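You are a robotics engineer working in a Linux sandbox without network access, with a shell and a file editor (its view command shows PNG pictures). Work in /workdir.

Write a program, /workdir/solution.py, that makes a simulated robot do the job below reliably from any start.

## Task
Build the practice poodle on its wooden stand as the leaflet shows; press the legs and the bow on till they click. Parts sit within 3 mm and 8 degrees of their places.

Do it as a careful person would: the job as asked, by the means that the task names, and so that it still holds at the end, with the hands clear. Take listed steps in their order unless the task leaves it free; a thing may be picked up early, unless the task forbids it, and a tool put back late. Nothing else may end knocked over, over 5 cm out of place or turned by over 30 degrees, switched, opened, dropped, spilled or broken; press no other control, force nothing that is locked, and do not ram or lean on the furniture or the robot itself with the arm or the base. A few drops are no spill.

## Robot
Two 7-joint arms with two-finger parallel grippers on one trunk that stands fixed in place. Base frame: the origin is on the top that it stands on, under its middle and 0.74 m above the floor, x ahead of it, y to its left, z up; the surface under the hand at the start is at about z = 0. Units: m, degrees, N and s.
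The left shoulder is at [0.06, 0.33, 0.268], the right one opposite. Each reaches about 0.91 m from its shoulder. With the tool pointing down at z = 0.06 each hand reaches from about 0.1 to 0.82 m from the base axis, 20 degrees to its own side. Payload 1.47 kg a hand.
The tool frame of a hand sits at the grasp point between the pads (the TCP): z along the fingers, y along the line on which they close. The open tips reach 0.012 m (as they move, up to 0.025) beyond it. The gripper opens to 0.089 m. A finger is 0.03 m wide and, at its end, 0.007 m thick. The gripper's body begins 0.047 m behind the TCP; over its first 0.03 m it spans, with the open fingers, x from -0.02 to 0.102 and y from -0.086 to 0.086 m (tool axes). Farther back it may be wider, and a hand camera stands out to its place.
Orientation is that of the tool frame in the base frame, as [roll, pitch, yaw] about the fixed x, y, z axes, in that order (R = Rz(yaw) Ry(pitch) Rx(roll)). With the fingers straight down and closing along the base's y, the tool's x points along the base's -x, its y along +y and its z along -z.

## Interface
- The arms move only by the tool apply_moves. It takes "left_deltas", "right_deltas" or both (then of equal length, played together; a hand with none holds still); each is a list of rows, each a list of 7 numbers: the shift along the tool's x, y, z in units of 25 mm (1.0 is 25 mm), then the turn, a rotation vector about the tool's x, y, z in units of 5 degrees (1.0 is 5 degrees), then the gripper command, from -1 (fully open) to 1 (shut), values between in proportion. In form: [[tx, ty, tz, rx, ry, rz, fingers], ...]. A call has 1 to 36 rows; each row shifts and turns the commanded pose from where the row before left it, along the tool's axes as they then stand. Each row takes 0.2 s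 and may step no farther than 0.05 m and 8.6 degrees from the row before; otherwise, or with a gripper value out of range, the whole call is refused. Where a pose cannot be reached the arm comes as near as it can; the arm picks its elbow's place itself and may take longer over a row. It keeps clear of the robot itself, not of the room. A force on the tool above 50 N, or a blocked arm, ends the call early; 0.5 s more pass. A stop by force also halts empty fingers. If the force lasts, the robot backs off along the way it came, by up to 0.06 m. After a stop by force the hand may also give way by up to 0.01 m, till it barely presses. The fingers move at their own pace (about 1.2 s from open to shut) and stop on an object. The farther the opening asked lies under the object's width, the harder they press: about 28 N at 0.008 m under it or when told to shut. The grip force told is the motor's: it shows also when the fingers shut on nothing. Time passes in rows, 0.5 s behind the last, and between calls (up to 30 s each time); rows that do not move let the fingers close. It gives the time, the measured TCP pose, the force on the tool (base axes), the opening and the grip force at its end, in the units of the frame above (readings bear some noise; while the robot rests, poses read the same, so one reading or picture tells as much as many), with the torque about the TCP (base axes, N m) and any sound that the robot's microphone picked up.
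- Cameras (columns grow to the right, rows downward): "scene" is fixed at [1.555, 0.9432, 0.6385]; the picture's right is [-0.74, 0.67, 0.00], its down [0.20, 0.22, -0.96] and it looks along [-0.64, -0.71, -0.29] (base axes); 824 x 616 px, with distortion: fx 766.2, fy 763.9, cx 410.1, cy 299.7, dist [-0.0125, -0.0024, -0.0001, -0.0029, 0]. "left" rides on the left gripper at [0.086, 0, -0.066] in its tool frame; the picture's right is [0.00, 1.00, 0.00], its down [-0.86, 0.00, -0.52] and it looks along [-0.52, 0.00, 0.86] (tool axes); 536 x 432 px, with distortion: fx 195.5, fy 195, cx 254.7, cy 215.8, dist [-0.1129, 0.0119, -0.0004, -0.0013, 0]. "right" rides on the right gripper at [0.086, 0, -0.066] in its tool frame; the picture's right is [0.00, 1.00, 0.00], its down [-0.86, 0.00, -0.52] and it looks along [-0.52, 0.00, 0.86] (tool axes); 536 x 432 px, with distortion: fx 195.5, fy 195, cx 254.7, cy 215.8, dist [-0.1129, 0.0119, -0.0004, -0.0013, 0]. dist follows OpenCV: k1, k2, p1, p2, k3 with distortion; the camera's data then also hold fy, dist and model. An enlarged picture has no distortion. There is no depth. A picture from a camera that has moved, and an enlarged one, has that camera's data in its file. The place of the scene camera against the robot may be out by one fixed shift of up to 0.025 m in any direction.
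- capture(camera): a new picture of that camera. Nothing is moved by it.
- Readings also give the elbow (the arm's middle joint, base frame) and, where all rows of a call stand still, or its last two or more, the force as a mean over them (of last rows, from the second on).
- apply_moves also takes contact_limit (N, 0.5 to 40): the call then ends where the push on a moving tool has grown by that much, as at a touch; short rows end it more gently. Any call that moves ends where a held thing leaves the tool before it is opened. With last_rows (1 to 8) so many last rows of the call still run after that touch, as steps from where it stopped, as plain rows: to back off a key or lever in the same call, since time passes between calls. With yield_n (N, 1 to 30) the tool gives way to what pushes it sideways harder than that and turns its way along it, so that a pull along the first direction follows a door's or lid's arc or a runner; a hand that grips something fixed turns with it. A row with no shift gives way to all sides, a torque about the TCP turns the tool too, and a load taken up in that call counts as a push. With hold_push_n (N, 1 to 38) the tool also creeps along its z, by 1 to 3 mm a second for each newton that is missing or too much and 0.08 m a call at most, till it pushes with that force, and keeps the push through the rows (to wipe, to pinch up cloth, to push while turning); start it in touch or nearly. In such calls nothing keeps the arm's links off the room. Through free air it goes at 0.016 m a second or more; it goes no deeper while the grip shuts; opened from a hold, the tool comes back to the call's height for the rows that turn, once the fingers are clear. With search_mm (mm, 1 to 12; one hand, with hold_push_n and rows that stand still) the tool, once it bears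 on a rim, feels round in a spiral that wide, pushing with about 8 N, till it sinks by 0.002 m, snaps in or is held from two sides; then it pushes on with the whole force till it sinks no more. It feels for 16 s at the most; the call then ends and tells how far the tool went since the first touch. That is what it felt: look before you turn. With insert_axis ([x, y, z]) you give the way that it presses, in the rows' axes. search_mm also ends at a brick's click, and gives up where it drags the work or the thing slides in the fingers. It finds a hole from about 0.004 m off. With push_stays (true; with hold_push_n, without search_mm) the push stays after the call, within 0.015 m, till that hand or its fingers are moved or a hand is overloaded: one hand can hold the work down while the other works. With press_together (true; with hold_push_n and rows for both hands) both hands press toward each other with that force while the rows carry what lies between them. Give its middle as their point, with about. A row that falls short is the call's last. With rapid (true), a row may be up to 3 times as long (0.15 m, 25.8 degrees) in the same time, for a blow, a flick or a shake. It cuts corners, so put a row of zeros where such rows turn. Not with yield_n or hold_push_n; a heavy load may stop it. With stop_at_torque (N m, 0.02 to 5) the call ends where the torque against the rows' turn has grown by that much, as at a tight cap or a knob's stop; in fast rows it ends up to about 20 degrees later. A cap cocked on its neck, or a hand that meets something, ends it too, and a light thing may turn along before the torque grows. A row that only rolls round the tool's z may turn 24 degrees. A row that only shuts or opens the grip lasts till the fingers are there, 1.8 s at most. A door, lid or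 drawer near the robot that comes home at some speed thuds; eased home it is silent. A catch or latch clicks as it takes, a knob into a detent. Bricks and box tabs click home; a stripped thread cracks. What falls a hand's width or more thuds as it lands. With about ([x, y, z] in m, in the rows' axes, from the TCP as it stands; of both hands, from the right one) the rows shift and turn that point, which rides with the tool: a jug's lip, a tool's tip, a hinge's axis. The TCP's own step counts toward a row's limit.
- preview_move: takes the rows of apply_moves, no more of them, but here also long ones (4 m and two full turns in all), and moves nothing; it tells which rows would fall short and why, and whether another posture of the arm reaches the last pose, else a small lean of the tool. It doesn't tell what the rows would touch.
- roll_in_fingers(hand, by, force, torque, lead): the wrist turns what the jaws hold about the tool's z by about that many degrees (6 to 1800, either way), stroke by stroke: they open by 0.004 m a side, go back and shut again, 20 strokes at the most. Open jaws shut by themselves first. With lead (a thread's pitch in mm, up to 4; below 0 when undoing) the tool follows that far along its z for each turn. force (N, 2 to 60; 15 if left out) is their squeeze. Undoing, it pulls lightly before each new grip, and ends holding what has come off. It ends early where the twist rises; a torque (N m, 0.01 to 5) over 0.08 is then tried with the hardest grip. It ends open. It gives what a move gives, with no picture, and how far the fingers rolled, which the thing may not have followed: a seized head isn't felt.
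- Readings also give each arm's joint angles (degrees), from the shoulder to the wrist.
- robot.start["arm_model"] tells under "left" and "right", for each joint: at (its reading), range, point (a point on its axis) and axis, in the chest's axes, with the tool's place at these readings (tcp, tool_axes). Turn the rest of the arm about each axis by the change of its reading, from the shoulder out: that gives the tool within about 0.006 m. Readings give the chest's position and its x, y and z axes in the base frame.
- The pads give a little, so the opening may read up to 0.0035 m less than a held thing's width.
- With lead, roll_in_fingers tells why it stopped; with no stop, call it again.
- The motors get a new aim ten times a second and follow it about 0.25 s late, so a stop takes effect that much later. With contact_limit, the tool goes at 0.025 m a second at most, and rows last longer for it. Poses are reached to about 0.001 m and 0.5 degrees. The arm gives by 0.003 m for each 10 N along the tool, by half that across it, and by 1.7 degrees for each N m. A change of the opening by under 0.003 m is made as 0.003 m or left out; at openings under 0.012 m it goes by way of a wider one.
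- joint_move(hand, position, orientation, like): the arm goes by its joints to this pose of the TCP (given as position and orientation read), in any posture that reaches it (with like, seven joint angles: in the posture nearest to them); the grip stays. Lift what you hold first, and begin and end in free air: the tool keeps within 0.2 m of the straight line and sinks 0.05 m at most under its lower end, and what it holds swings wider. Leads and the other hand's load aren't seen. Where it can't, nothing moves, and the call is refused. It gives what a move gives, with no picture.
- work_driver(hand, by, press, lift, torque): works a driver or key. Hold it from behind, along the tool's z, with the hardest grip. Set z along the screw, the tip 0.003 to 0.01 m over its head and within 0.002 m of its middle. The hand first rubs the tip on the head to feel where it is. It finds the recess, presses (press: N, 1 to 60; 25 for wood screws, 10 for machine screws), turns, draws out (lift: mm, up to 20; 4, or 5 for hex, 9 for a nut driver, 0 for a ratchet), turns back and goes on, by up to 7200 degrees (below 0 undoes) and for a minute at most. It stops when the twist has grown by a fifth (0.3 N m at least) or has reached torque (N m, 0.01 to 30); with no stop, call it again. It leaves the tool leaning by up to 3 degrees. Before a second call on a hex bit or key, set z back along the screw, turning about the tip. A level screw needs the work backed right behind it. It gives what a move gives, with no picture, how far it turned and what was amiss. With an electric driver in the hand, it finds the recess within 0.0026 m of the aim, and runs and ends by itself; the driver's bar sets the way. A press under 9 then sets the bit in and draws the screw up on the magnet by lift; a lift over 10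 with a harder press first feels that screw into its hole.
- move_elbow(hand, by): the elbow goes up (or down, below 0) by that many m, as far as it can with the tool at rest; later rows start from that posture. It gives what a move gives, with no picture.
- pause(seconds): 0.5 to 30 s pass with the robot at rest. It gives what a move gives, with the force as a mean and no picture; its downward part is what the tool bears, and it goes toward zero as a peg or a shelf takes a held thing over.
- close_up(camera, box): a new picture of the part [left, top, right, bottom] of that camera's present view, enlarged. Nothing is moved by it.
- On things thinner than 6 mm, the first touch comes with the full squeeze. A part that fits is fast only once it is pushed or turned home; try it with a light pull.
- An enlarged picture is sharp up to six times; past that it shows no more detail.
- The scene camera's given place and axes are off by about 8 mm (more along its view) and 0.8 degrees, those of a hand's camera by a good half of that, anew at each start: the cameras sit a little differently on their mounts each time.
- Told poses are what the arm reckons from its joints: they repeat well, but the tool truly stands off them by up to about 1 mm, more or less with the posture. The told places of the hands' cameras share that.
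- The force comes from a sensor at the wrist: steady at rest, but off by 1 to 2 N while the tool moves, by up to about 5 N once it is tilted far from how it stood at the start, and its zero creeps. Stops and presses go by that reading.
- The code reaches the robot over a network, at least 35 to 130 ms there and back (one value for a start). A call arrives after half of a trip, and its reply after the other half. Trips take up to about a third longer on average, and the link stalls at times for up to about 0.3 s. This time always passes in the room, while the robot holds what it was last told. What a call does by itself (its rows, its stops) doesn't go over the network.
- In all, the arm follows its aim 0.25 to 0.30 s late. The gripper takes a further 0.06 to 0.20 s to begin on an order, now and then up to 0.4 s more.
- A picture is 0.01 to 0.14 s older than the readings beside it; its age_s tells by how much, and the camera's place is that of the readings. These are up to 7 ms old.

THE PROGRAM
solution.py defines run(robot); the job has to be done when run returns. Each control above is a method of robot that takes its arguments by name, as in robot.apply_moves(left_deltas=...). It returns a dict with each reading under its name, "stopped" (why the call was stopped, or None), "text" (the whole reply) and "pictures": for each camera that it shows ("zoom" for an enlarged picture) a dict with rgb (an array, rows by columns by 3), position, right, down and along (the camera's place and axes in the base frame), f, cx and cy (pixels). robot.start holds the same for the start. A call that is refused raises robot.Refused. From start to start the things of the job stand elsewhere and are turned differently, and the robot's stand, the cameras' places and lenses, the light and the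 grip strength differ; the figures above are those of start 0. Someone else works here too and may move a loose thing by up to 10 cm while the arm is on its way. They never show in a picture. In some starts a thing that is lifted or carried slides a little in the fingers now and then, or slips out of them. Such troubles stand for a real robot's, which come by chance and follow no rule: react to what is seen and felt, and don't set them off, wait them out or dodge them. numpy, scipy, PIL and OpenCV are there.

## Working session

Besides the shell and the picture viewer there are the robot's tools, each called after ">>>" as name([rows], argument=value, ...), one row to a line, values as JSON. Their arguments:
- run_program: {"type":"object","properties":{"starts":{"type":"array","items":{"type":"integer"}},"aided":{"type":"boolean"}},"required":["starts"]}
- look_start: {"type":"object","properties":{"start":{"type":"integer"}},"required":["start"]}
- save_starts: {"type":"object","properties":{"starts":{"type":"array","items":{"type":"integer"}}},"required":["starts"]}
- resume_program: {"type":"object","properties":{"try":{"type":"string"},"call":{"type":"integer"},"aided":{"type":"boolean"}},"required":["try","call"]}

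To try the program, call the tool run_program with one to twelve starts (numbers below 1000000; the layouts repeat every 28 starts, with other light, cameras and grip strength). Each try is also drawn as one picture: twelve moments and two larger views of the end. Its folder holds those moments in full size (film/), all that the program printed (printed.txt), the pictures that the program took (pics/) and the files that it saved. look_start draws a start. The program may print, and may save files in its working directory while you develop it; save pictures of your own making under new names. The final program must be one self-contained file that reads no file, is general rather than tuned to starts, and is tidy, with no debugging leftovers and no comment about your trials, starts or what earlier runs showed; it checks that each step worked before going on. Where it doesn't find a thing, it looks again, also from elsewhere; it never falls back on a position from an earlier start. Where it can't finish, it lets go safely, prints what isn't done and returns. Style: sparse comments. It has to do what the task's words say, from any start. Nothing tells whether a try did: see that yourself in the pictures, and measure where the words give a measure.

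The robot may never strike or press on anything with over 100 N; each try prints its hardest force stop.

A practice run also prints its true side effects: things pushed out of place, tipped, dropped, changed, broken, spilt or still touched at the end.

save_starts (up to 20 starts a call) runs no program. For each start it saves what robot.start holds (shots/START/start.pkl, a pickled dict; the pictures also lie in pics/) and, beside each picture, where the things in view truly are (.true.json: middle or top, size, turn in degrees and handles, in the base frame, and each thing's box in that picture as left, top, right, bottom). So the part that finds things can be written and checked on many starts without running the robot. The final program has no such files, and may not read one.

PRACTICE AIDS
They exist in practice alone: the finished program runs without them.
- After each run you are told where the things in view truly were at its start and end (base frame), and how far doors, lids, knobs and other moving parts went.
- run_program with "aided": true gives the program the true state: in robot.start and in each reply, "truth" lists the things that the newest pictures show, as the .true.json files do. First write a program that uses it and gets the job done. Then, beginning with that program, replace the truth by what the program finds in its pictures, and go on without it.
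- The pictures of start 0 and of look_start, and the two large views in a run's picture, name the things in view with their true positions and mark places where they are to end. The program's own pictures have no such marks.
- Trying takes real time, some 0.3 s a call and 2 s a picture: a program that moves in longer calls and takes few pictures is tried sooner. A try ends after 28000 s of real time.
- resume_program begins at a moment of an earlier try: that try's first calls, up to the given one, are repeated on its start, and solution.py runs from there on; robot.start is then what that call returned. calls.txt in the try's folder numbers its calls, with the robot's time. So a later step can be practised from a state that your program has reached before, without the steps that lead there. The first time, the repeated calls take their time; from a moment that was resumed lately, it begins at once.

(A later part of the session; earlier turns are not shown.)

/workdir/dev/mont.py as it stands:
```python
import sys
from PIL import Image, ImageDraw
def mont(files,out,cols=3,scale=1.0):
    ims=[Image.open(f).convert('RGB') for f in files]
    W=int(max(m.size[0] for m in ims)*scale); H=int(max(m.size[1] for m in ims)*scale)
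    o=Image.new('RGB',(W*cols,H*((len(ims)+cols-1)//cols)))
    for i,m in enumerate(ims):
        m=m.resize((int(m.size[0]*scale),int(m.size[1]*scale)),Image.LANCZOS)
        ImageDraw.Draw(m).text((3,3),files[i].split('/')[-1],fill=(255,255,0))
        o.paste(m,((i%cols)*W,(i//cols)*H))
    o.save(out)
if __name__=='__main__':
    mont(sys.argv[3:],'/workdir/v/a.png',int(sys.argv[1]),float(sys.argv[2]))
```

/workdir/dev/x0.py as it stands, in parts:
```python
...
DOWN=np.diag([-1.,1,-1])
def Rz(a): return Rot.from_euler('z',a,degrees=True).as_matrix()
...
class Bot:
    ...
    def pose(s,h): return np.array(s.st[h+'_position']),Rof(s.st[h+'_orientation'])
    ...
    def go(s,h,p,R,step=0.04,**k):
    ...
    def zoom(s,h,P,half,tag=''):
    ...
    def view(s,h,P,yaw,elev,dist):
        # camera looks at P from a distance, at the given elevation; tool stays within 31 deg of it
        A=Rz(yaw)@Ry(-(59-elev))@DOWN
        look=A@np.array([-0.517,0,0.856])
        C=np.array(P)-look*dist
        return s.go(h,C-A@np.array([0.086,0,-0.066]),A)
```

View /workdir/v/a.png

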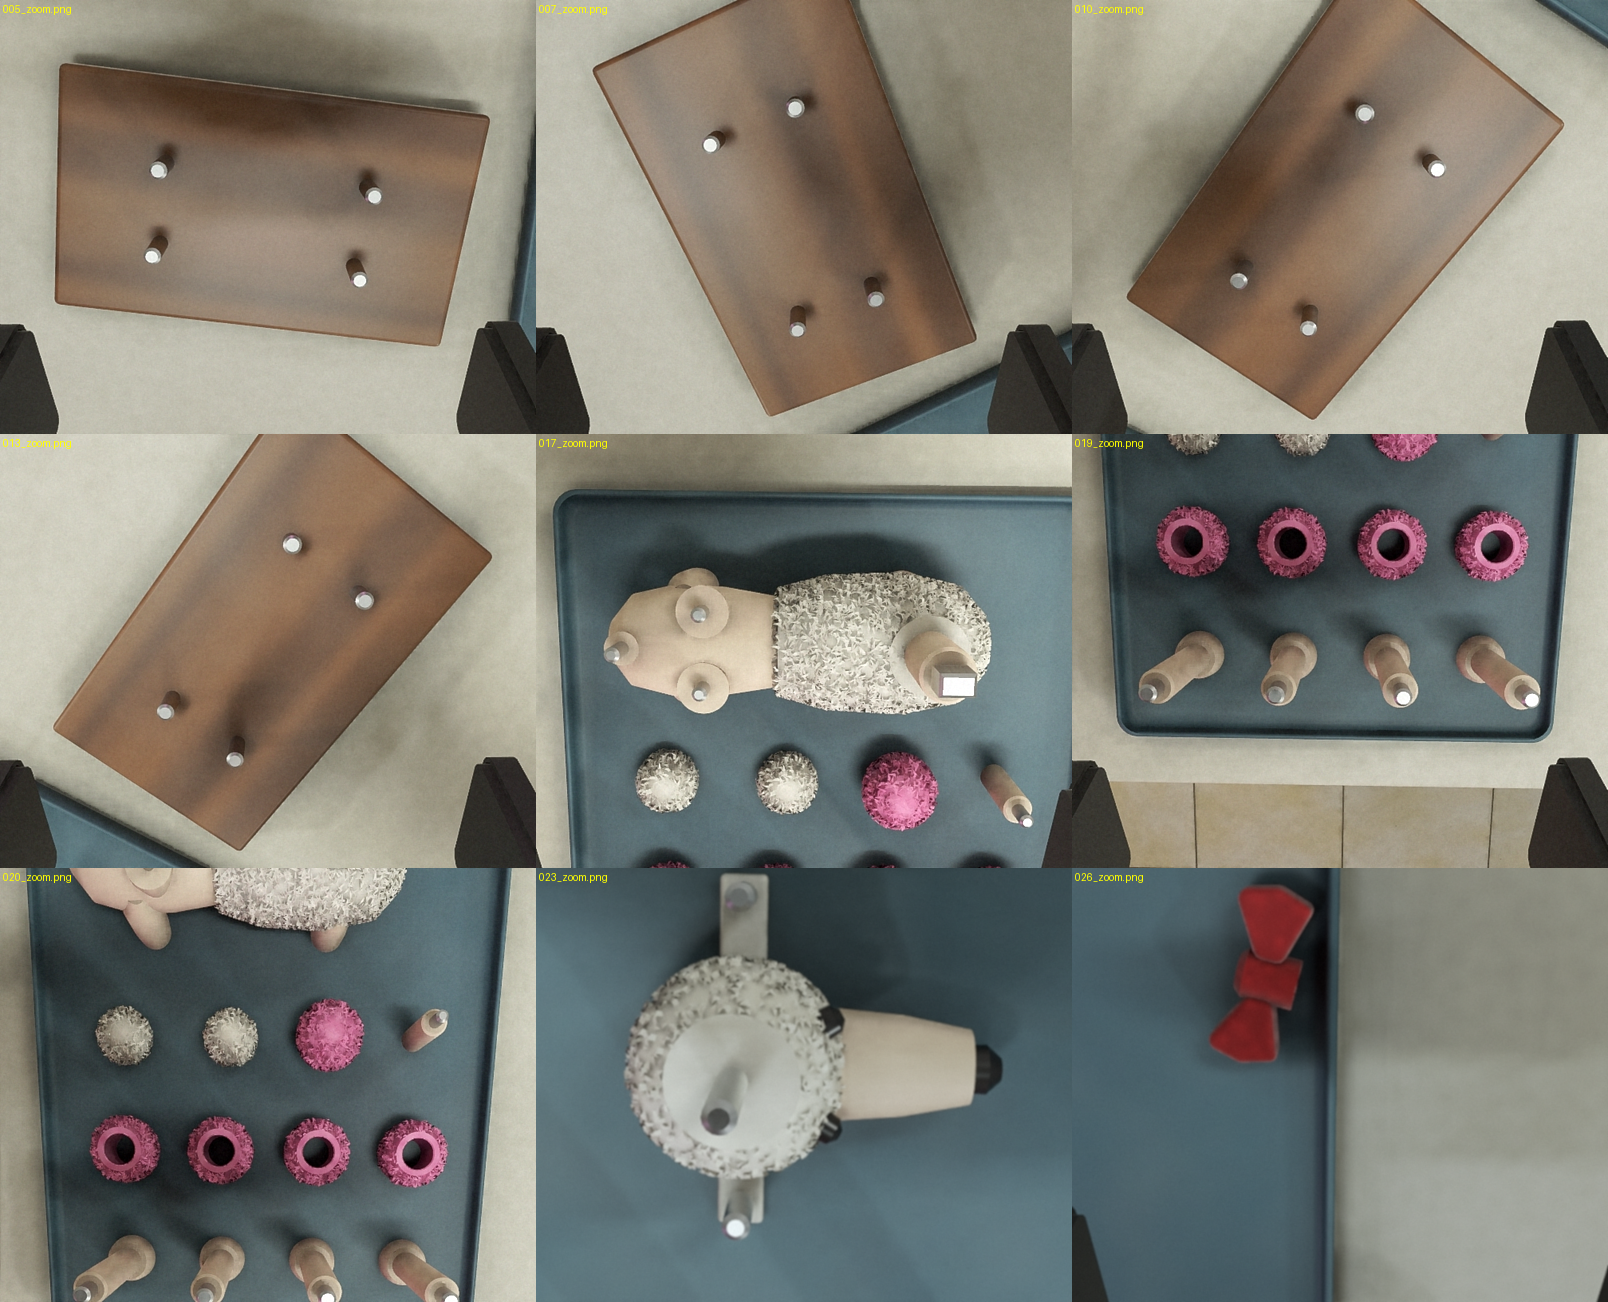

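```bash
cd /workdir; python3 - <<'E'
import json,glob,pickle,numpy as np
for i in range(28):
    d={}
    for c in ['scene','left','right']:
        for t in json.load(open(f'/workdir/shots/{i}/pics/000_{c}.true.json'))['things']:
            d[(t['name'],tuple(t['centre']))]=t
    T=list(d.values())
    st=[t for t in T if t['name']=='poodle stand'][0]; hd=[t for t in T if t['name']=='poodle head'][0]
    print(i,[(t['name'].split()[-1][:3],t['centre'][0],t['centre'][1],int(t['foot_top_z'][0]*1e3)) for t in T if t['name'] in('poodle ear','topknot','poodle collar','neck ruff')],max(t['tilt'] for t in T), set((t['name'],tuple(t['size'])) for t in T)-set((t['name'],tuple(t['size'])) for t in json.load(open('/workdir/shots/0/pics/000_scene.true.json'))['things']))
E
cat >> dev/x0.py <<'E'
def fk(m,q):
    R=np.eye(3); t=np.zeros(3); ax=[]; pt=[]
    for a,p,d in zip(m['axis'],m['point'],np.radians(np.array(q)-m['at'])):
        a=np.array(a)/np.linalg.norm(a); p=np.array(p)
        ax.append(R@a); pt.append(R@p+t)
        Ri=Rot.from_rotvec(a*d).as_matrix()
        t=t+R@(p-Ri@p); R=R@Ri
    return R@np.array(m['tcp'])+t+[0,0,0.268],R@np.array(m['tool_axes']).T,np.array(ax),np.array(pt)+[0,0,0.268]
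def ik(m,p,R,q0):
    q=np.array(q0,float); lo,hi=np.array(m['range']).T
    for it in range(80):
        p1,R1,ax,pt=fk(m,q)
        e=np.r_[p-p1,Rot.from_matrix(R@R1.T).as_rotvec()*0.3]
        J=np.vstack([np.cross(ax,p1-pt).T,ax.T*0.3])
        J=np.vstack([J,[0,0,0.02,0,0,0,0]]); e=np.r_[e,-0.02*np.radians(q[2])]
        dq=np.degrees(np.linalg.solve(J.T@J+1e-5*np.eye(7),J.T@e))
        q=q+dq*min(1,20/max(1e-9,abs(dq).max()))
        q[6]=(q[6]+180)%360-180
        q=np.clip(q,lo,hi)
    return q,np.linalg.norm(e[:6])
def jm(s,h,p,R):
    m=s.r.start['arm_model'][h]
    q,e=ik(m,np.array(p),R,[0,10,0,90,0,80,0])
    t=time.time()
    r=s.r.joint_move(hand=h,position=[float(v) for v in p],orientation=[float(v) for v in Rot.from_matrix(R).as_euler('xyz',degrees=True)],like=[float(v) for v in q])
    s.st.update(r); p1,R1=s.pose(h)
    print('jm',h,np.round(p,4),'err mm',np.round((p1-p)*1e3,1),np.round(np.degrees(Rot.from_matrix(R1@R.T).as_rotvec()),2),r['stopped'],'t',r['clock'],round(time.time()-t,1),np.round(q),round(e,4),r[h+'_joint angles'])
    return r
Bot.jm=jm
E
cat dev/x0.py > solution.py; cat >> solution.py <<'E'
def run(robot):
    b=Bot(robot)
    r=b.jm('left',[0.35,0.42,0.3],Rz(-180)@DOWN)
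    print(r['text'][:200])
    S=np.array([0.466,0.044,0.038])
    for yaw in (-180,-90,0,-90,-180,-270):
        (b.jm if len(b.log)==0 else b.go)('right',S+[0,0,0.10],Rz(yaw)@DOWN)
        b.zoom('right',S,80,'cal')
    R=Rz(-180)@DOWN
    for k in range(4):
        b.go('right',S+[0,0,0.08],R)
    for d in ([0.0005,0,0],[0.001,0,0],[0.0015,0,0],[0.001,0,0],[0.0,0.0,0],[0,0.0005,0],[0,0.001,0],[0,0,0]):
        b.go('right',S+[0,0,0.08]+d,R)
    b.zoom('right',S,80,'cal')
    b.view('right',S,-180,30,0.2); b.zoom('right',S,70,'cal')
    b.go('right',[0.55,-0.1,0.22],R)
    b.jm('right',[0.6,-0.25,0.22],R)
    L=[0.585,-0.23,0.055]
    b.view('right',L,-180,25,0.2); b.zoom('right',L,70,'leg')
    b.zoom('right',[0.585,-0.23,0.09],42,'legtop');b.zoom('right',[0.585,-0.23,0.02],42,'legfoot')
    b.go('right',[0.6,-0.25,0.25],R)
    B=[0.388,-0.271,0.065]
    b.view('right',B,-180,30,0.28); b.zoom('right',B,65,'body')
    b.zoom('right',[0.388,-0.32,0.06],42,'bodyrear');b.zoom('right',[0.388,-0.22,0.08],42,'bodyfront')
    b.view('right',B,-180,85,0.26); b.zoom('right',B,75,'bodytop')
    b.zoom('right',[0.388,-0.32,0.08],42,'bodyrear');b.zoom('right',[0.388,-0.22,0.1],42,'bodyfront')
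    b.view('right',B,-270,35,0.26); b.zoom('right',B,60,'bodyfrontview')
    b.zoom('right',[0.464,-0.2,0.02],42,'tail')
    b.go('right',[0.55,-0.1,0.25],R)
    H=[0.384,0.264,0.04]
    b.go('left',[0.3,0.6,0.35],R)
    b.go('right',[0.55,0.2,0.22],R)
    b.view('right',H,-180,30,0.2); b.zoom('right',H,50,'head')
    b.zoom('right',[0.463,0.236,0.025],42,'ear')
    b.view('right',H,-180,85,0.2); b.zoom('right',H,50,'headtop')
    b.view('right',H,-230,35,0.2); b.zoom('right',H,50,'headobl')
    b.go('right',[0.55,0.2,0.22],R)
    b.view('right',[0.573,0.28,0.02],-270+180,35,0.2); b.zoom('right',[0.573,0.244,0.02],42,'ruff');b.zoom('right',[0.575,0.328,0.01],42,'collar')
    b.go('right',[0.55,-0.1,0.25],R)
E
```

```text
0 [('ruf', 0.64, 0.234, 4), ('col', 0.485, 0.486, 0), ('ear', 0.53, 0.239, 4), ('ear', 0.598, 0.303, 4), ('top', 0.478, 0.401, 4)] 0 set()
1 [('ruf', 0.642, 0.231, 4), ('col', 0.518, 0.35, 4), ('ear', 0.532, 0.224, 4), ('ear', 0.648, 0.388, 4), ('top', 0.584, 0.342, 4)] 0 set()
2 [('ruf', 0.654, 0.196, 4), ('col', 0.658, 0.349, 4), ('ear', 0.544, 0.203, 4), ('ear', 0.594, 0.379, 4), ('top', 0.518, 0.348, 4)] 0 set()
3 [('ruf', 0.619, 0.3, 4), ('col', 0.627, 0.414, 4), ('ear', 0.509, 0.294, 4), ('ear', 0.532, 0.331, 4), ('top', 0.548, 0.524, 0)] 0 set()
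4 [('ruf', 0.573, 0.244, 4), ('col', 0.575, 0.328, 4), ('ear', 0.463, 0.236, 4), ('ear', 0.464, 0.291, 4), ('top', 0.575, 0.467, 0)] 0 set()
5 [('ruf', 0.619, 0.252, 4), ('col', 0.54, 0.318, 4), ('ear', 0.509, 0.255, 4), ('ear', 0.653, 0.386, 4), ('top', 0.489, 0.377, 4)] 0 set()
6 [('ruf', 0.372, 0.241, 4), ('col', 0.172, 0.356, 0), ('ear', 0.296, 0.161, 4), ('ear', 0.296, 0.244, 4), ('top', 0.158, 0.217, 4)] 0 set()
7 [('ruf', 0.562, 0.295, 4), ('col', 0.525, 0.462, 4), ('ear', 0.452, 0.281, 4), ('ear', 0.503, 0.341, 4), ('top', 0.56, 0.4, 4)] 0 set()
8 [('ruf', 0.605, 0.251, 4), ('col', 0.545, 0.406, 4), ('ear', 0.495, 0.246, 4), ('ear', 0.435, 0.463, 0), ('top', 0.627, 0.409, 4)] 0 set()
9 [('ruf', 0.615, 0.197, 4), ('col', 0.54, 0.307, 4), ('ear', 0.505, 0.193, 4), ('ear', 0.562, 0.259, 4), ('top', 0.459, 0.307, 4)] 0 set()
10 [('ruf', 0.607, 0.283, 4), ('col', 0.581, 0.371, 4), ('ear', 0.496, 0.282, 4), ('ear', 0.518, 0.319, 4), ('top', 0.476, 0.429, 4)] 0 set()
11 [('ruf', 0.597, 0.238, 4), ('col', 0.421, 0.4, 4), ('ear', 0.488, 0.226, 4), ('ear', 0.403, 0.344, 4), ('top', 0.499, 0.396, 4)] 0 set()
12 [('ruf', 0.622, 0.181, 4), ('col', 0.589, 0.36, 4), ('ear', 0.512, 0.191, 4), ('ear', 0.55, 0.27, 4), ('top', 0.462, 0.373, 4)] 0 set()
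13 [('ruf', 0.552, 0.255, 4), ('col', 0.447, 0.4, 4), ('ear', 0.443, 0.237, 4), ('ear', 0.455, 0.477, 0), ('top', 0.383, 0.351, 4)] 0 set()
14 [('ruf', 0.552, 0.294, 4), ('col', 0.529, 0.448, 4), ('ear', 0.443, 0.277, 4), ('ear', 0.479, 0.37, 4), ('top', 0.363, 0.417, 4)] 0 set()
15 [('ruf', 0.571, 0.226, 4), ('col', 0.492, 0.449, 0), ('ear', 0.462, 0.207, 4), ('ear', 0.467, 0.355, 4), ('top', 0.38, 0.369, 4)] 0 set()
16 [('ruf', 0.576, 0.294, 4), ('col', 0.575, 0.423, 4), ('ear', 0.466, 0.281, 4), ('ear', 0.452, 0.413, 4), ('top', 0.385, 0.382, 4)] 0 set()
17 [('ruf', 0.636, 0.188, 4), ('col', 0.627, 0.282, 4), ('ear', 0.526, 0.186, 4), ('ear', 0.473, 0.373, 4), ('top', 0.484, 0.313, 4)] 0 set()
18 [('ruf', 0.612, 0.176, 4), ('col', 0.607, 0.236, 4), ('ear', 0.501, 0.171, 4), ('ear', 0.476, 0.286, 4), ('top', 0.558, 0.402, 0)] 0 set()
19 [('ruf', 0.622, 0.215, 4), ('col', 0.48, 0.39, 4), ('ear', 0.512, 0.216, 4), ('ear', 0.558, 0.252, 4), ('top', 0.642, 0.436, 0)] 0 set()
20 [('ruf', 0.604, 0.282, 4), ('col', 0.442, 0.521, 0), ('ear', 0.494, 0.273, 4), ('ear', 0.615, 0.449, 4), ('top', 0.468, 0.416, 4)] 0 set()
21 [('ruf', 0.386, 0.172, 4), ('col', 0.31, 0.248, 4), ('ear', 0.31, 0.092, 4), ('ear', 0.24, 0.311, 0), ('top', 0.183, 0.191, 4)] 0 set()
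22 [('ruf', 0.599, 0.236, 4), ('col', 0.639, 0.389, 4), ('ear', 0.489, 0.239, 4), ('ear', 0.612, 0.463, 0), ('top', 0.472, 0.402, 4)] 0 set()
23 [('ruf', 0.635, 0.286, 4), ('col', 0.637, 0.375, 4), ('ear', 0.524, 0.284, 4), ('ear', 0.524, 0.469, 4), ('top', 0.575, 0.419, 4)] 0 set()
24 [('ruf', 0.622, 0.213, 4), ('col', 0.583, 0.278, 4), ('ear', 0.512, 0.201, 4), ('ear', 0.531, 0.269, 4), ('top', 0.43, 0.356, 4)] 0 set()
25 [('ruf', 0.626, 0.234, 4), ('col', 0.45, 0.406, 4), ('ear', 0.515, 0.235, 4), ('ear', 0.446, 0.483, 0), ('top', 0.531, 0.472, 0)] 0 set()
26 [('ruf', 0.634, 0.266, 4), ('col', 0.633, 0.346, 4), ('ear', 0.524, 0.265, 4), ('ear', 0.559, 0.337, 4), ('top', 0.487, 0.415, 4)] 0 set()
27 [('ruf', 0.631, 0.228, 4), ('col', 0.656, 0.377, 4), ('ear', 0.521, 0.228, 4), ('ear', 0.563, 0.406, 4), ('top', 0.581, 0.336, 4)] 0 set()
```

>>> run_program(starts=[4])

```text
start 4: the program ran to its end; ended at 76 s after 61 calls; force stops 0; side effects: none; picture: runs/005_start4/film.png
truly, at the start (base frame, m): poodle stand middle [0.466, 0.044, 0.019], turned 83.0 degrees; ankle pompom middle [0.526, -0.339, 0.018], turned 89.0 degrees; ankle pompom middle [0.527, -0.284, 0.018], turned 89.0 degrees; ankle pompom middle [0.528, -0.229, 0.018], turned 89.0 degrees; ankle pompom middle [0.529, -0.174, 0.018], turned 89.0 degrees; poodle body middle [0.388, -0.271, 0.064], turned 89.0 degrees; hip rosette middle [0.463, -0.338, 0.014], turned 89.0 degrees; hip rosette middle [0.464, -0.278, 0.014], turned 89.0 degrees; poodle tail middle [0.464, -0.173, 0.032], turned 89.0 degrees; tail pompom middle [0.466, -0.223, 0.02], turned 89.0 degrees; neck ruff middle [0.573, 0.244, 0.016], turned 89.0 degrees; poodle collar middle [0.575, 0.328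, 0.01], turned 116.0 degrees; poodle head middle [0.384, 0.264, 0.041], turned 89.0 degrees; poodle ear middle [0.463, 0.236, 0.025], turned 89.0 degrees; poodle ear middle [0.464, 0.291, 0.025], turned 89.0 degrees; topknot middle [0.575, 0.467, 0.011], turned 77.0 degrees
truly, at the end (base frame, m): poodle stand middle [0.466, 0.044, 0.019], turned 83.0 degrees; ankle pompom middle [0.526, -0.339, 0.018], turned 89.0 degrees; ankle pompom middle [0.527, -0.284, 0.018], turned 89.0 degrees; ankle pompom middle [0.528, -0.229, 0.018], turned 89.0 degrees; ankle pompom middle [0.529, -0.174, 0.018], turned 89.0 degrees; poodle body middle [0.388, -0.271, 0.064], turned 89.0 degrees; hip rosette middle [0.463, -0.338, 0.014], turned 89.0 degrees; hip rosette middle [0.464, -0.278, 0.014], turned 89.0 degrees; poodle tail middle [0.464, -0.173, 0.032], turned 89.0 degrees; tail pompom middle [0.466, -0.223, 0.02], turned 89.0 degrees; neck ruff middle [0.573, 0.244, 0.016], turned 89.0 degrees; poodle collar middle [0.575, 0.328, 0.01], turned 116.0 degrees; poodle head middle [0.384, 0.264, 0.041], turned 89.0 degrees; poodle ear middle [0.463, 0.236, 0.025], turned 89.0 degrees; poodle ear middle [0.464, 0.291, 0.025], turned 89.0 degrees; topknot middle [0.575, 0.467, 0.011], turned 77.0 degrees
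.39 times;  857.8 267.9 217.6 [ 0.0866  0.0003 -0.0665] [-0.5175  0.0011  0.8558] [ 5.0e-04  1.0e+00 -1.1e-03] 0.4
zoom tail 6.23 times;  1218.2 542.4 203.8 [ 0.0866  0.0003 -0.0665] [-0.5175  0.0013  0.8558] [ 8.0e-04  1.0e+00 -1.1e-03] 0.3
go right [ 0.55 -0.1   0.25] err mm [-0.1  0.2 -0.2] [ 0.   0.3 -0.1] None F [-0.3, 0.4, 0.6] pics [] t 59.2 2.0 [12.4, 13.6, 14.4, 96.8, -3.4, 70.4, 27.6]
go left [0.3  0.6  0.35] err mm [-0.5  1.   0.3] [-0.1 -0.3  0.3] None F [0.1, 0.1, -0.1] pics [] t 61.0 1.8 [-23.1, -24.4, -20.0, 118.9, -7.9, 84.1, -40.3]
go right [0.55 0.2  0.22] err mm [ -1.3 -37.7   4. ] [-0.  -0.3 -0. ] None F [-0.1, 0.4, 0.4] pics [] t 63.5 1.9 [42.1, 60.7, 13.9, 25.2, -12.4, 94.5, 47.9]
go right [0.4502 0.264  0.1236] err mm [  95.  -100.5   97.2] [ -0.  -28.6  -0. ] None F [-0.5, 1.0, 0.8] pics [] t 64.3 0.5 [42.3, 61.4, 14.0, 24.4, -12.0, 95.1, 48.1]
zoom head 5.04 times;  984.7 571.2 -31.4 [ 0.0867  0.0003 -0.0667] [-5.167e-01  6.000e-04  8.561e-01] [ 9.e-04  1.e+00 -1.e-04] 0.6
zoom ear 6.21 times;  1213.3 556.2 187.6 [ 0.0868  0.0004 -0.0666] [-5.168e-01  7.000e-04  8.561e-01] [ 9.e-04  1.e+00 -2.e-04] 0.4
go right [0.3535 0.264  0.1422] err mm [-0.6 -0.4  0.4] [-0.   0.1 -0. ] None F [-0.2, 0.1, 0.6] pics [] t 67.5 1.9 [64.1, 36.6, 8.8, 84.3, -36.5, 56.1, 90.8]
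zoom headtop 5.30 times;  1035.8 269.7 220.8 [ 0.0868  0.0002 -0.0668] [-5.176e-01  7.000e-04  8.556e-01] [ 7.e-04  1.e+00 -5.e-04] 0.4
go right [0.4217 0.219  0.129 ] err mm [ 0.4  1.1 -1.1] [ 0.04 -0.2   0.32] None F [-0.2, 0.4, 0.6] pics [] t 70.9 2.1 [34.8, 41.3, 20.8, 81.1, 12.1, 55.7, 93.3]
zoom headobl 5.29 times;  1034.6 262.6 212.2 [ 0.0869  0.0005 -0.0662] [-0.5171  0.0011  0.8559] [ 3.0e-04  1.0e+00 -1.1e-03] 0.6
go right [0.55 0.2  0.22] err mm [-41.3   5.9 -30.5] [  3.65   7.29 -16.15] None F [-0.2, 0.6, 0.4] pics [] t 72.5 1.0 [43.7, 65.3, 16.8, 23.1, -7.1, 93.2, 66.8]
go right [0.573  0.3387 0.109 ] err mm [ -66.4 -133.    80.1] [  13.65  -13.33 -105.36] None F [0.1, 0.8, 0.7] pics [] t 73.5 0.6 [43.6, 62.1, 14.3, 28.9, -4.5, 90.6, 66.1]
zoom ruff 5.53 times;  1081.4 534.5 820.0 [ 0.0868  0.0003 -0.0666] [-5.181e-01  6.000e-04  8.554e-01] [ 5.e-04  1.e+00 -4.e-04] 0.4
zoom collar 5.29 times;  1033.4 877.8 700.2 [ 0.0869  0.0004 -0.0665] [-5.181e-01  5.000e-04  8.553e-01] [ 3.000e-04  9.999e-01 -4.000e-04] 0.4
go right [ 0.55 -0.1   0.25] err mm [-0.2 -1.4 -0.2] [ 0.3  0.2 -0.2] None F [-0.1, 0.2, 0.9] pics [] t 76.2 1.7 [14.3, 13.2, 11.8, 97.3, -2.4, 69.9, 26.9]
```

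```bash
cd /workdir; grep -v '^zoom' runs/005_start4/printed.txt | head -32| cut -c1-220; ls runs/005_start4/pics/*zoom.png | xargs -n1 basename | tr '\n' ' '; python3 dev/mont.py 3 1 $(ls runs/005_start4/pics/*zoom.png | sed -n '7,18p')
```

```text
jm left [0.35 0.42 0.3 ] err mm [-0.6 -0.1 -0.1] [ 0.   0.3 -0.1] None t 3.2 2.5 [-17. -35.  -0. 136.   0.  79. -17.] 0.0 [-16.7, -34.6, -0.3, 136.0, -0.3, 78.8, -17.1]
clock: 3.2
left_position: [0.3494, 0.4199, 0.2999]
left_orientation: [180.0, 0.3, -0.1]
left_force: [0.2, -0.3, 0.2]
left_wrist_torque: [0.05, 0.03, 0.0]
left_width: 0.089
left_grasp_force: 0.0
left_j
jm right [0.466 0.044 0.138] err mm [-0.3  0.4 -0.2] [-0.   0.  -0.2] None t 7.8 3.3 [ 43.  21.  -0. 105.  -0.  54.  43.] 0.0 [43.7, 20.9, -1.2, 105.1, 0.5, 54.0, 42.5]
go right [0.466 0.044 0.138] err mm [-0.6  0.2 -0.5] [-0.2 -0.   0.4] None F [0.0, 0.1, 0.3] pics [] t 11.0 2.2 [31.4, 21.3, 12.7, 105.1, -5.9, 54.3, -43.7]
go right [0.466 0.044 0.138] err mm [ 0.2  0.  -0.2] [ 0.1 -0.1 -0.1] None F [0.1, 0.6, 0.4] pics [] t 14.3 2.3 [18.5, 23.1, 27.2, 105.0, -12.6, 54.8, -128.8]
go right [0.466 0.044 0.138] err mm [ 0.5 -0.4 -0.2] [ 0.1 -0.  -0.2] None F [0.0, 0.3, 0.1] pics [] t 17.5 2.2 [29.9, 21.4, 14.2, 105.1, -6.2, 54.1, -43.0]
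go right [0.466 0.044 0.138] err mm [ 0.5  0.3 -0.2] [-0.1  0.1  0.3] None F [-0.3, 0.5, 0.2] pics [] t 20.8 2.3 [40.9, 21.0, 2.0, 104.8, -0.9, 54.3, 43.0]
go right [0.466 0.044 0.138] err mm [ 0.3  0.1 -0.3] [ 0.1 -0.  -0.1] None F [-0.1, 0.2, 0.5] pics [] t 24.0 2.1 [51.8, 21.1, -10.3, 105.1, 4.7, 54.1, 129.5]
go right [0.466 0.044 0.118] err mm [-0.1 -0.2  0.4] [-0.1 -0.  -0. ] None F [0.2, 0.1, 0.4] pics [] t 27.2 2.3 [42.0, 22.4, 0.8, 106.3, -0.5, 51.4, 43.0]
go right [0.466 0.044 0.118] err mm [ 0.  -0.2  0.5] [-0.1  0.  -0.1] None F [0.1, 0.3, 0.4] pics [] t 28.2 1.0 [42.0, 22.4, 0.8, 106.3, -0.5, 51.4, 43.1]
go right [0.466 0.044 0.118] err mm [-0.1 -0.2  0.4] [-0.1  0.  -0.1] None F [-0.1, 0.2, 0.4] pics [] t 29.2 0.7 [42.0, 22.4, 0.8, 106.3, -0.5, 51.4, 43.1]
go right [0.466 0.044 0.118] err mm [ 0.5  0.6 -0.6] [-0.1  0.  -0.1] None F [0.2, 0.1, 0.5] pics [] t 30.2 0.7 [42.0, 22.7, 0.8, 106.0, -0.5, 51.3, 43.1]
go right [0.4665 0.044  0.118 ] err mm [-0.3 -0.2  0.8] [-0.1 -0.   0.4] None F [0.3, 0.0, 0.4] pics [] t 31.2 0.7 [41.9, 22.4, 0.9, 106.3, -0.5, 51.3, 42.6]
go right [0.467 0.044 0.118] err mm [-0.4  0.5 -0.7] [ 0.6 -0.  -0.1] None F [-0.3, 0.6, 0.3] pics [] t 32.1 0.6 [41.6, 22.4, 1.0, 106.6, 0.1, 50.6, 42.5]
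go right [0.4675 0.044  0.118 ] err mm [ 0.7 -0.7  0.4] [-0.1  0.  -0.1] None F [-0.2, 0.5, 0.4] pics [] t 33.3 0.7 [41.8, 22.6, 0.7, 106.0, -0.5, 51.4, 42.9]
go right [0.467 0.044 0.118] err mm [-0.7  0.5 -0.9] [-0.1  0.  -0.1] None F [-0.2, 0.3, 0.4] pics [] t 34.3 1.0 [42.0, 22.7, 0.8, 106.1, -0.5, 51.3, 43.1]
go right [0.466 0.044 0.118] err mm [0.5 0.6 0.4] [-0.1 -0.1 -0.1] None F [-0.2, 0.3, 0.6] pics [] t 35.2 0.7 [42.0, 22.6, 0.8, 106.0, -0.5, 51.4, 43.1]
go right [0.466  0.0445 0.118 ] err mm [-0.2 -0.6  0.3] [-0.1 -0.   0.4] None F [-0.4, 0.1, 0.2] pics [] t 36.2 0.7 [41.9, 22.4, 0.9, 106.3, -0.6, 51.3, 42.6]
go right [0.466 0.045 0.118] err mm [ 0.   0.2 -0.7] [ 0.2  0.3 -0.1] None F [0.1, 0.4, 0.2] pics [] t 37.2 0.7 [41.7, 22.7, 1.0, 106.0, 0.0, 51.4, 42.7]
go right [0.466 0.044 0.118] err mm [0.1 0.  0.4] [-0.1 -0.1 -0.1] None F [0.1, 0.5, 0.6] pics [] t 38.2 0.6 [41.9, 22.4, 0.8, 106.3, -0.5, 51.3, 43.1]
go right [0.5322 0.044  0.1216] err mm [-0.3 -0.2  0.1] [ 0.09 -0.2   0.15] None F [-0.2, 0.1, 0.1] pics [] t 39.8 1.1 [30.0, 59.4, 4.9, 44.0, 11.4, 100.9, 33.0]
go right [ 0.55 -0.1   0.22] err mm [ 0.1 -0.1 -0.1] [ 0.2  0.1 -0. ] None F [-0.2, 0.0, 0.2] pics [] t 41.8 1.4 [26.7, 14.0, -1.9, 100.7, 0.8, 65.3, 24.5]
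jm right [ 0.6  -0.25  0.22] err mm [0.4 1.7 0.7] [ 0.  0. -0.] None t 43.8 1.5 [  8.  15.  -0. 100.  -0.  66.   8.] 0.0 [8.9, 15.0, -0.3, 99.3, 0.1, 65.8, 8.6]
go right [ 0.6583 -0.23    0.1325] err mm [-14.7  -6.2  20.3] [-0.01 -8.   -0.1 ] None F [0.3, 0.3, 0.3] pics [] t 46.0 1.6 [7.3, 60.6, 0.8, 35.3, 3.0, 109.8, 8.3]
go right [ 0.6  -0.25  0.25] err mm [ 0.2 -0.5  0.3] [ 0.1 -0.1  0. ] None F [-0.3, 0.2, 0.0] pics [] t 48.0 1.2 [8.7, 13.8, -0.5, 96.0, 0.3, 70.0, 8.2]
004_zoom.png 006_zoom.png 009_zoom.png 011_zoom.png 014_zoom.png 016_zoom.png 031_zoom.png 034_zoom.png 039_zoom.png 040_zoom.png 041_zoom.png 044_zoom.png 045_zoom.png 046_zoom.png 049_zoom.png 050_zoom.png 051_zoom.png 053_zoom.png 054_zoom.png 061_zoom.png 062_zoom.png 064_zoom.png 067_zoom.png 070_zoom.png 071_zoom.png 
```

View /workdir/v/a.png

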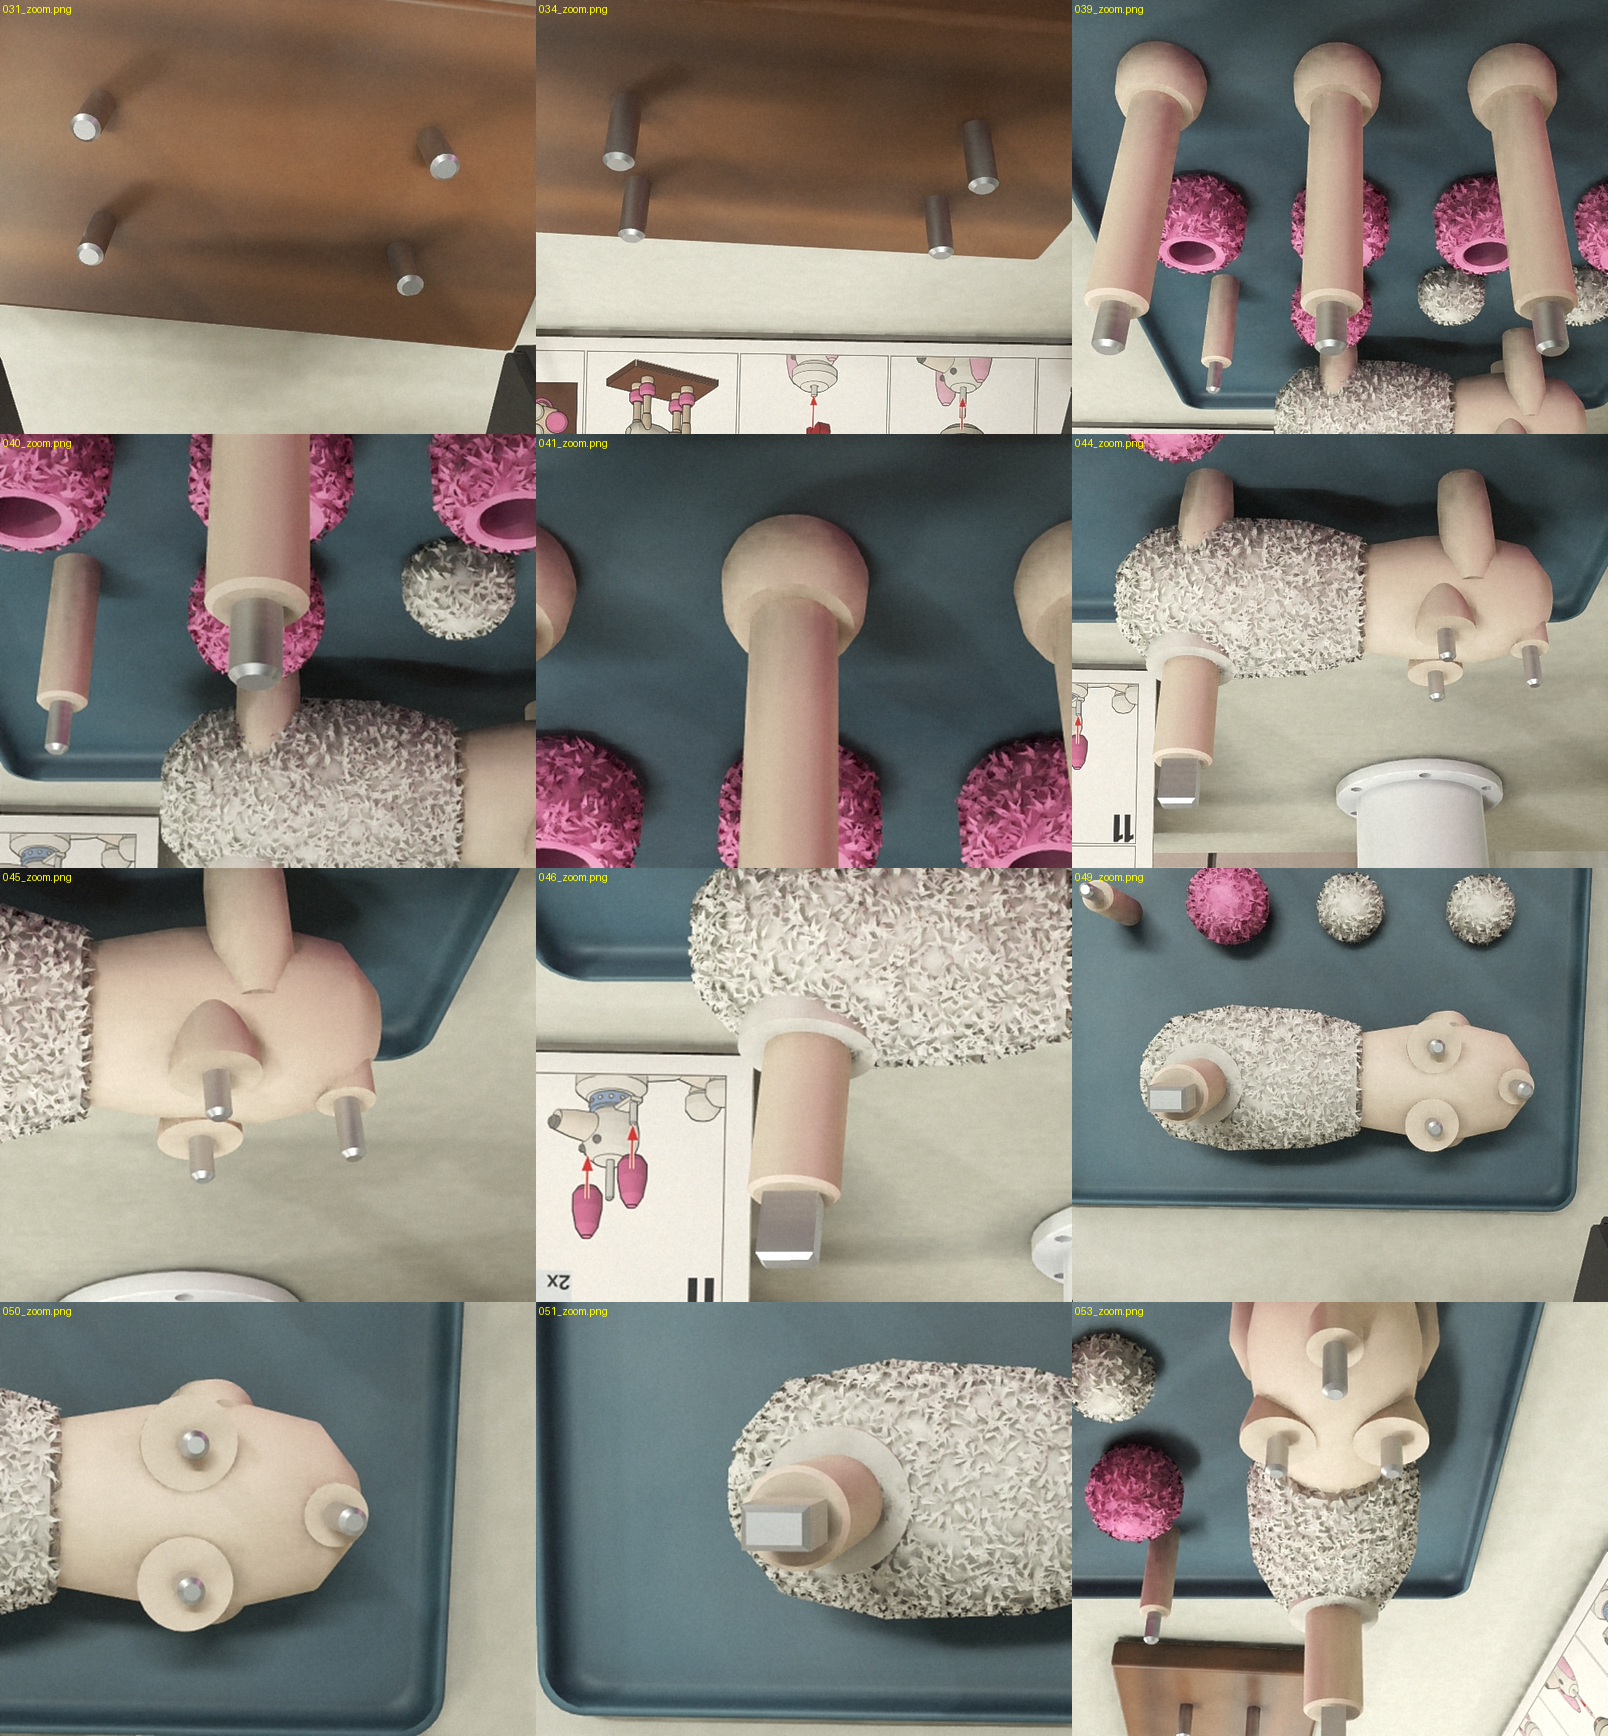

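```bash
cd /workdir; cat > dev/vis0.py <<'E'
import numpy as np, cv2, pickle
from scipy.spatial.transform import Rotation as Rot
from scipy.optimize import least_squares
class View:
    def __init__(s,z,cal=None):
        s.rgb=z['rgb']; s.f=z['f']; s.c=np.array([z['cx'],z['cy']])
        A=np.array([z['right'],z['down'],z['along']]).T
        u,_,vt=np.linalg.svd(A); s.A0=u@vt; s.C0=np.array(z['position']); s.setcal(np.zeros(6) if cal is None else cal); s.T=None
    def setcal(s,cal):
        s.C=s.C0+s.A0@cal[:3]; s.A=s.A0@Rot.from_rotvec(cal[3:]).as_matrix()
    def px(s,P):
        q=(np.asarray(P)-s.C)@s.A
        return q[...,:2]/q[...,2:]*s.f+s.c
    def ray(s,uv):
        uv=np.asarray(uv,float); return np.concatenate([(uv-s.c)/s.f,np.ones(uv.shape[:-1]+(1,))],-1)@s.A.T
    def at(s,uv,z):
        d=s.ray(uv); return s.C+d*((z-s.C[2])/d[...,2:])
    def tensor(s,sig=1.2):
        if s.T is None:
            I=cv2.GaussianBlur(s.rgb.astype(np.float32),(0,0),sig)
            gx=cv2.Sobel(I,cv2.CV_32F,1,0)/8; gy=cv2.Sobel(I,cv2.CV_32F,0,1)/8
            s.T=np.dstack([(gx*gx).sum(2),(gx*gy).sum(2),(gy*gy).sum(2)])
        return s.T
def circle(P,r,dz,n=32):
    a=np.arange(n)*2*np.pi/n
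    return P+np.c_[r*np.cos(a),r*np.sin(a),np.full(n,dz)],np.c_[-np.sin(a),np.cos(a),np.zeros(n)]
def pin_edges(v,P,r,c,h):
    p1,t1=circle(P,r-c,0); p2,t2=circle(P,r,-c)
    d=(v.C-P); ang=np.degrees(np.arctan2(np.hypot(*d[:2]),d[2])); e=d[:2]/np.hypot(*d[:2])
    keep=((p2-P)[:,:2]@e/r>-0.7) | (ang<40)
    side=np.array([-e[1],e[0],0])*r
    n=int(2+12*np.sin(np.radians(ang)))
    zz=np.linspace(-c,-h,n)[:,None]*[0,0,1]
    p3=np.vstack([P+side+zz,P-side+zz]); t3=np.tile([0,0,1.],(2*n,1))
    return np.vstack([p1,p2[keep],p3]),np.vstack([t1,t2[keep],t3])
def match(v,pts,tan,w):
    uv=v.px(pts); t=v.px(pts+tan*1e-4)-uv; t/=np.linalg.norm(t,axis=1)[:,None]+1e-12
    T=v.tensor(); S=np.zeros((2*w+1,2*w+1))
    for (u,vv),(tx,ty) in zip(uv,t):
        W=cv2.getRectSubPix(T[...,0],(2*w+1,2*w+1),(u,vv)),cv2.getRectSubPix(T[...,1],(2*w+1,2*w+1),(u,vv)),cv2.getRectSubPix(T[...,2],(2*w+1,2*w+1),(u,vv))
        gn=np.maximum(W[0]*ty*ty-2*W[1]*tx*ty+W[2]*tx*tx,0); gt=np.maximum(W[0]+W[2]-gn,0)
        S+=(gn+1)**.25-(gt+1)**.25
    S/=len(uv)
    j,i=np.unravel_index(S[1:-1,1:-1].argmax(),(2*w-1,2*w-1)); j+=1;i+=1
    sub=lambda a,b,c:0.5*(a-c)/(a-2*b+c)
    return np.array([i-w+sub(*S[j,i-1:i+2]),j-w+sub(*S[j-1:j+2,i])]),S[j,i]
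def fit_pin(v,P,r,c,h,w=50):
    P=np.array(P,float)
    for ww in (w,4):
        d,sc=match(v,*pin_edges(v,P,r,c,h),ww)
        uv=v.px(P)+d; P=v.at(uv,P[2])
    return P,uv,sc
def tri(views,uvs):
    M=np.zeros((3,3));b=np.zeros(3)
    for v,uv in zip(views,uvs):
        d=v.ray(uv); d/=np.linalg.norm(d); Q=np.eye(3)-np.outer(d,d); M+=Q;b+=Q@v.C
    return np.linalg.solve(M,b)
def elev(v,P,rmax,z0,z1,k=8):
    d=(v.C-P)[:2]; e=d/np.hypot(*d); side=np.array([-e[1],e[0],0])
    rr=np.arange(-rmax*k,rmax*k+1)/k*1e-3; zz=np.arange(z1*k,z0*k-1,-1)/k*1e-3
    G=np.array([P[0],P[1],0])+rr[None,:,None]*side+zz[:,None,None]*[0,0,1]
    uv=v.px(G).astype(np.float32); im=cv2.remap(v.rgb,uv[...,0],uv[...,1],cv2.INTER_CUBIC)
    return grid(im,-rmax,z1,k)
def grid(im,x0,z1,k):
    o=im.copy()
    for x in range(int(np.ceil(x0/5))*5,int(x0+im.shape[1]/k)+1,5): cv2.line(o,(int((x-x0)*k),0),(int((x-x0)*k),im.shape[0]),(0,255,0) if x%10==0 else (255,255,0),1)
    for z in range(int(z1//5)*5,int(z1-im.shape[0]/k)-1,-5): cv2.line(o,(0,int((z1-z)*k)),(im.shape[1],int((z1-z)*k)),(0,255,0) if z%10==0 else (255,255,0),1)
    im=cv2.addWeighted(im,0.7,o,0.3,0)
    for z in range(int(z1//10)*10,int(z1-im.shape[0]/k)-1,-10): cv2.putText(im,str(z),(0,int((z1-z)*k)-1),0,0.4,(255,255,0))
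    for x in range(int(np.ceil(x0/10))*10,int(x0+im.shape[1]/k)+1,10): cv2.putText(im,str(x),(int((x-x0)*k),10),0,0.4,(255,255,0))
    return im
def plan(v,P,yaw,z,hx,hy,k=8):
    a=np.radians(yaw); ex=np.array([np.cos(a),np.sin(a),0]); ey=np.array([-np.sin(a),np.cos(a),0])
    G=np.array([P[0],P[1],z])+(np.arange(-hx*k,hx*k+1)/k*1e-3)[None,:,None]*ex+(np.arange(hy*k,-hy*k-1,-1)/k*1e-3)[:,None,None]*ey
    uv=v.px(G).astype(np.float32); return grid(cv2.remap(v.rgb,uv[...,0],uv[...,1],cv2.INTER_CUBIC),-hx,hy,k)
def hcat(ims,name='/workdir/v/a.png'):
    H=max(m.shape[0] for m in ims)
    o=np.hstack([np.pad(m,((0,H-m.shape[0]),(0,4),(0,0))) for m in ims])
    if name: cv2.imwrite(name,o[...,::-1])
    return o
def vcat(ims,name='/workdir/v/a.png'):
    W=max(m.shape[1] for m in ims)
    o=np.vstack([np.pad(m,((0,4),(0,W-m.shape[1]),(0,0))) for m in ims])
    if name: cv2.imwrite(name,o[...,::-1])
    return o
def calibrate(V,S,yaw):
    a=np.radians(yaw); ex=np.array([np.cos(a),np.sin(a),0]); ey=np.array([-np.sin(a),np.cos(a),0])
    pins=np.array([np.array(S)+ex*i*0.05+ey*j*0.02 for i in(-1,1) for j in(-1,1)])
    cal=np.zeros(6)
    for it in range(2):
        obs=[]
        for v in V:
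            v.setcal(cal)
            for k,P in enumerate(pins):
                u=v.px(P)
                if 25<u[0]<510 and 25<u[1]<410:
                    _,uv,sc=fit_pin(v,P,0.004,0.0012,0.018,45 if it==0 else 10); obs.append((v,k,uv,sc))
        def res(x):
            for v in V: v.setcal(x[:6])
            P=x[6:].reshape(4,3)
            return np.r_[np.concatenate([(v.px(P[k])-uv)/v.f*np.linalg.norm(v.C-P[k])*1e3 for v,k,uv,sc in obs]),(P[:,2].mean()-0.038)*1e4]
        r=least_squares(res,np.r_[cal,pins.ravel()],loss='soft_l1',f_scale=0.3,x_scale=1e-3); cal=r.x[:6]; pins=r.x[6:].reshape(4,3)
    return cal,pins,r.fun[:-1].reshape(-1,2),obs
E
cat > /tmp/a.py <<'E'
import sys; sys.path.insert(0,'/workdir/dev')
from vis0 import *
np.set_printoptions(precision=2,suppress=True,linewidth=150)
L=pickle.load(open('/workdir/runs/005_start4/log.pkl','rb'))
print([(i,z['tag']) for i,z in enumerate(L)])
V=[View(z) for z in L if z['tag']=='cal']
cal,pins,res,obs=calibrate(V,[0.466,0.044,0.038],83)
print(cal[:3]*1e3,np.degrees(cal[3:])); print(pins*1e3, pins.mean(0)*1e3)
print([round(np.linalg.norm(pins[i]-pins[j])*1e3,2) for i in range(4) for j in range(i)])
for (v,k,uv,sc),r in zip(obs,res): print(V.index(v),k,r,round(sc,2),end=' | ' if k<3 else '\n')
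np.save('/workdir/dev/cal4.npy',cal)
hcat([elev(V[7],pins[k],12,10,45,12) for k in range(2,4)]+[plan(V[6],pins[0],83,0.038,10,10,20)])
E
python3 /tmp/a.py
```

```text
[(0, 'cal'), (1, 'cal'), (2, 'cal'), (3, 'cal'), (4, 'cal'), (5, 'cal'), (6, 'cal'), (7, 'cal'), (8, 'leg'), (9, 'legtop'), (10, 'legfoot'), (11, 'body'), (12, 'bodyrear'), (13, 'bodyfront'), (14, 'bodytop'), (15, 'bodyrear'), (16, 'bodyfront'), (17, 'bodyfrontview'), (18, 'tail'), (19, 'head'), (20, 'ear'), (21, 'headtop'), (22, 'headobl'), (23, 'ruff'), (24, 'collar')]
[ 4.08  0.01 -7.7 ] [-0.19 -0.58  0.65]
[[480.07  -6.93  38.06]
 [440.23  -1.61  38.05]
 [492.86  88.45  37.96]
 [453.07  93.82  37.93]] [466.56  43.43  38.  ]
[np.float64(40.19), np.float64(96.24), np.float64(104.31), np.float64(104.31), np.float64(96.29), np.float64(40.15)]
0 0 [ 0.01 -0.01] 2.35 | 0 1 [-0.02 -0.01] 2.56 | 0 2 [-0.11 -0.06] 2.65 | 0 3 [-0.04 -0.02] 3.01
1 0 [-0.08  0.17] 2.72 | 1 1 [-0.06  0.1 ] 2.51 | 1 2 [-0.09  0.15] 3.37 | 1 3 [-0.12  0.09] 3.15
2 0 [-0.    0.07] 3.82 | 2 1 [-0.05  0.06] 3.15 | 2 2 [-0.04  0.08] 3.74 | 2 3 [-0.04  0.04] 3.59
3 0 [ 0.16 -0.04] 2.64 | 3 1 [ 0.16 -0.09] 2.44 | 3 2 [0.12 0.  ] 3.44 | 3 3 [ 0.16 -0.03] 3.25
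4 0 [-0.07  0.04] 2.33 | 4 1 [-0.08 -0.04] 2.58 | 4 2 [-0.02 -0.03] 2.55 | 4 3 [-0.01 -0.1 ] 3.01
5 0 [ 0.13 -0.06] 3.38 | 5 1 [ 0.16 -0.08] 3.16 | 5 2 [ 0.31 -0.13] 2.65 | 5 3 [ 0.27 -0.09] 3.0
6 0 [-0.06 -0.01] 2.34 | 6 1 [-0.02 -0.01] 2.51 | 6 2 [-0.09 -0.  ] 2.78 | 6 3 [-0.05 -0.07] 3.2
7 0 [-0.03 -0.06] 2.59 | 7 1 [-0.04  0.04] 2.02 | 7 2 [-0.04  0.01] 2.72 | 7 3 [-0.07  0.11] 1.94
```

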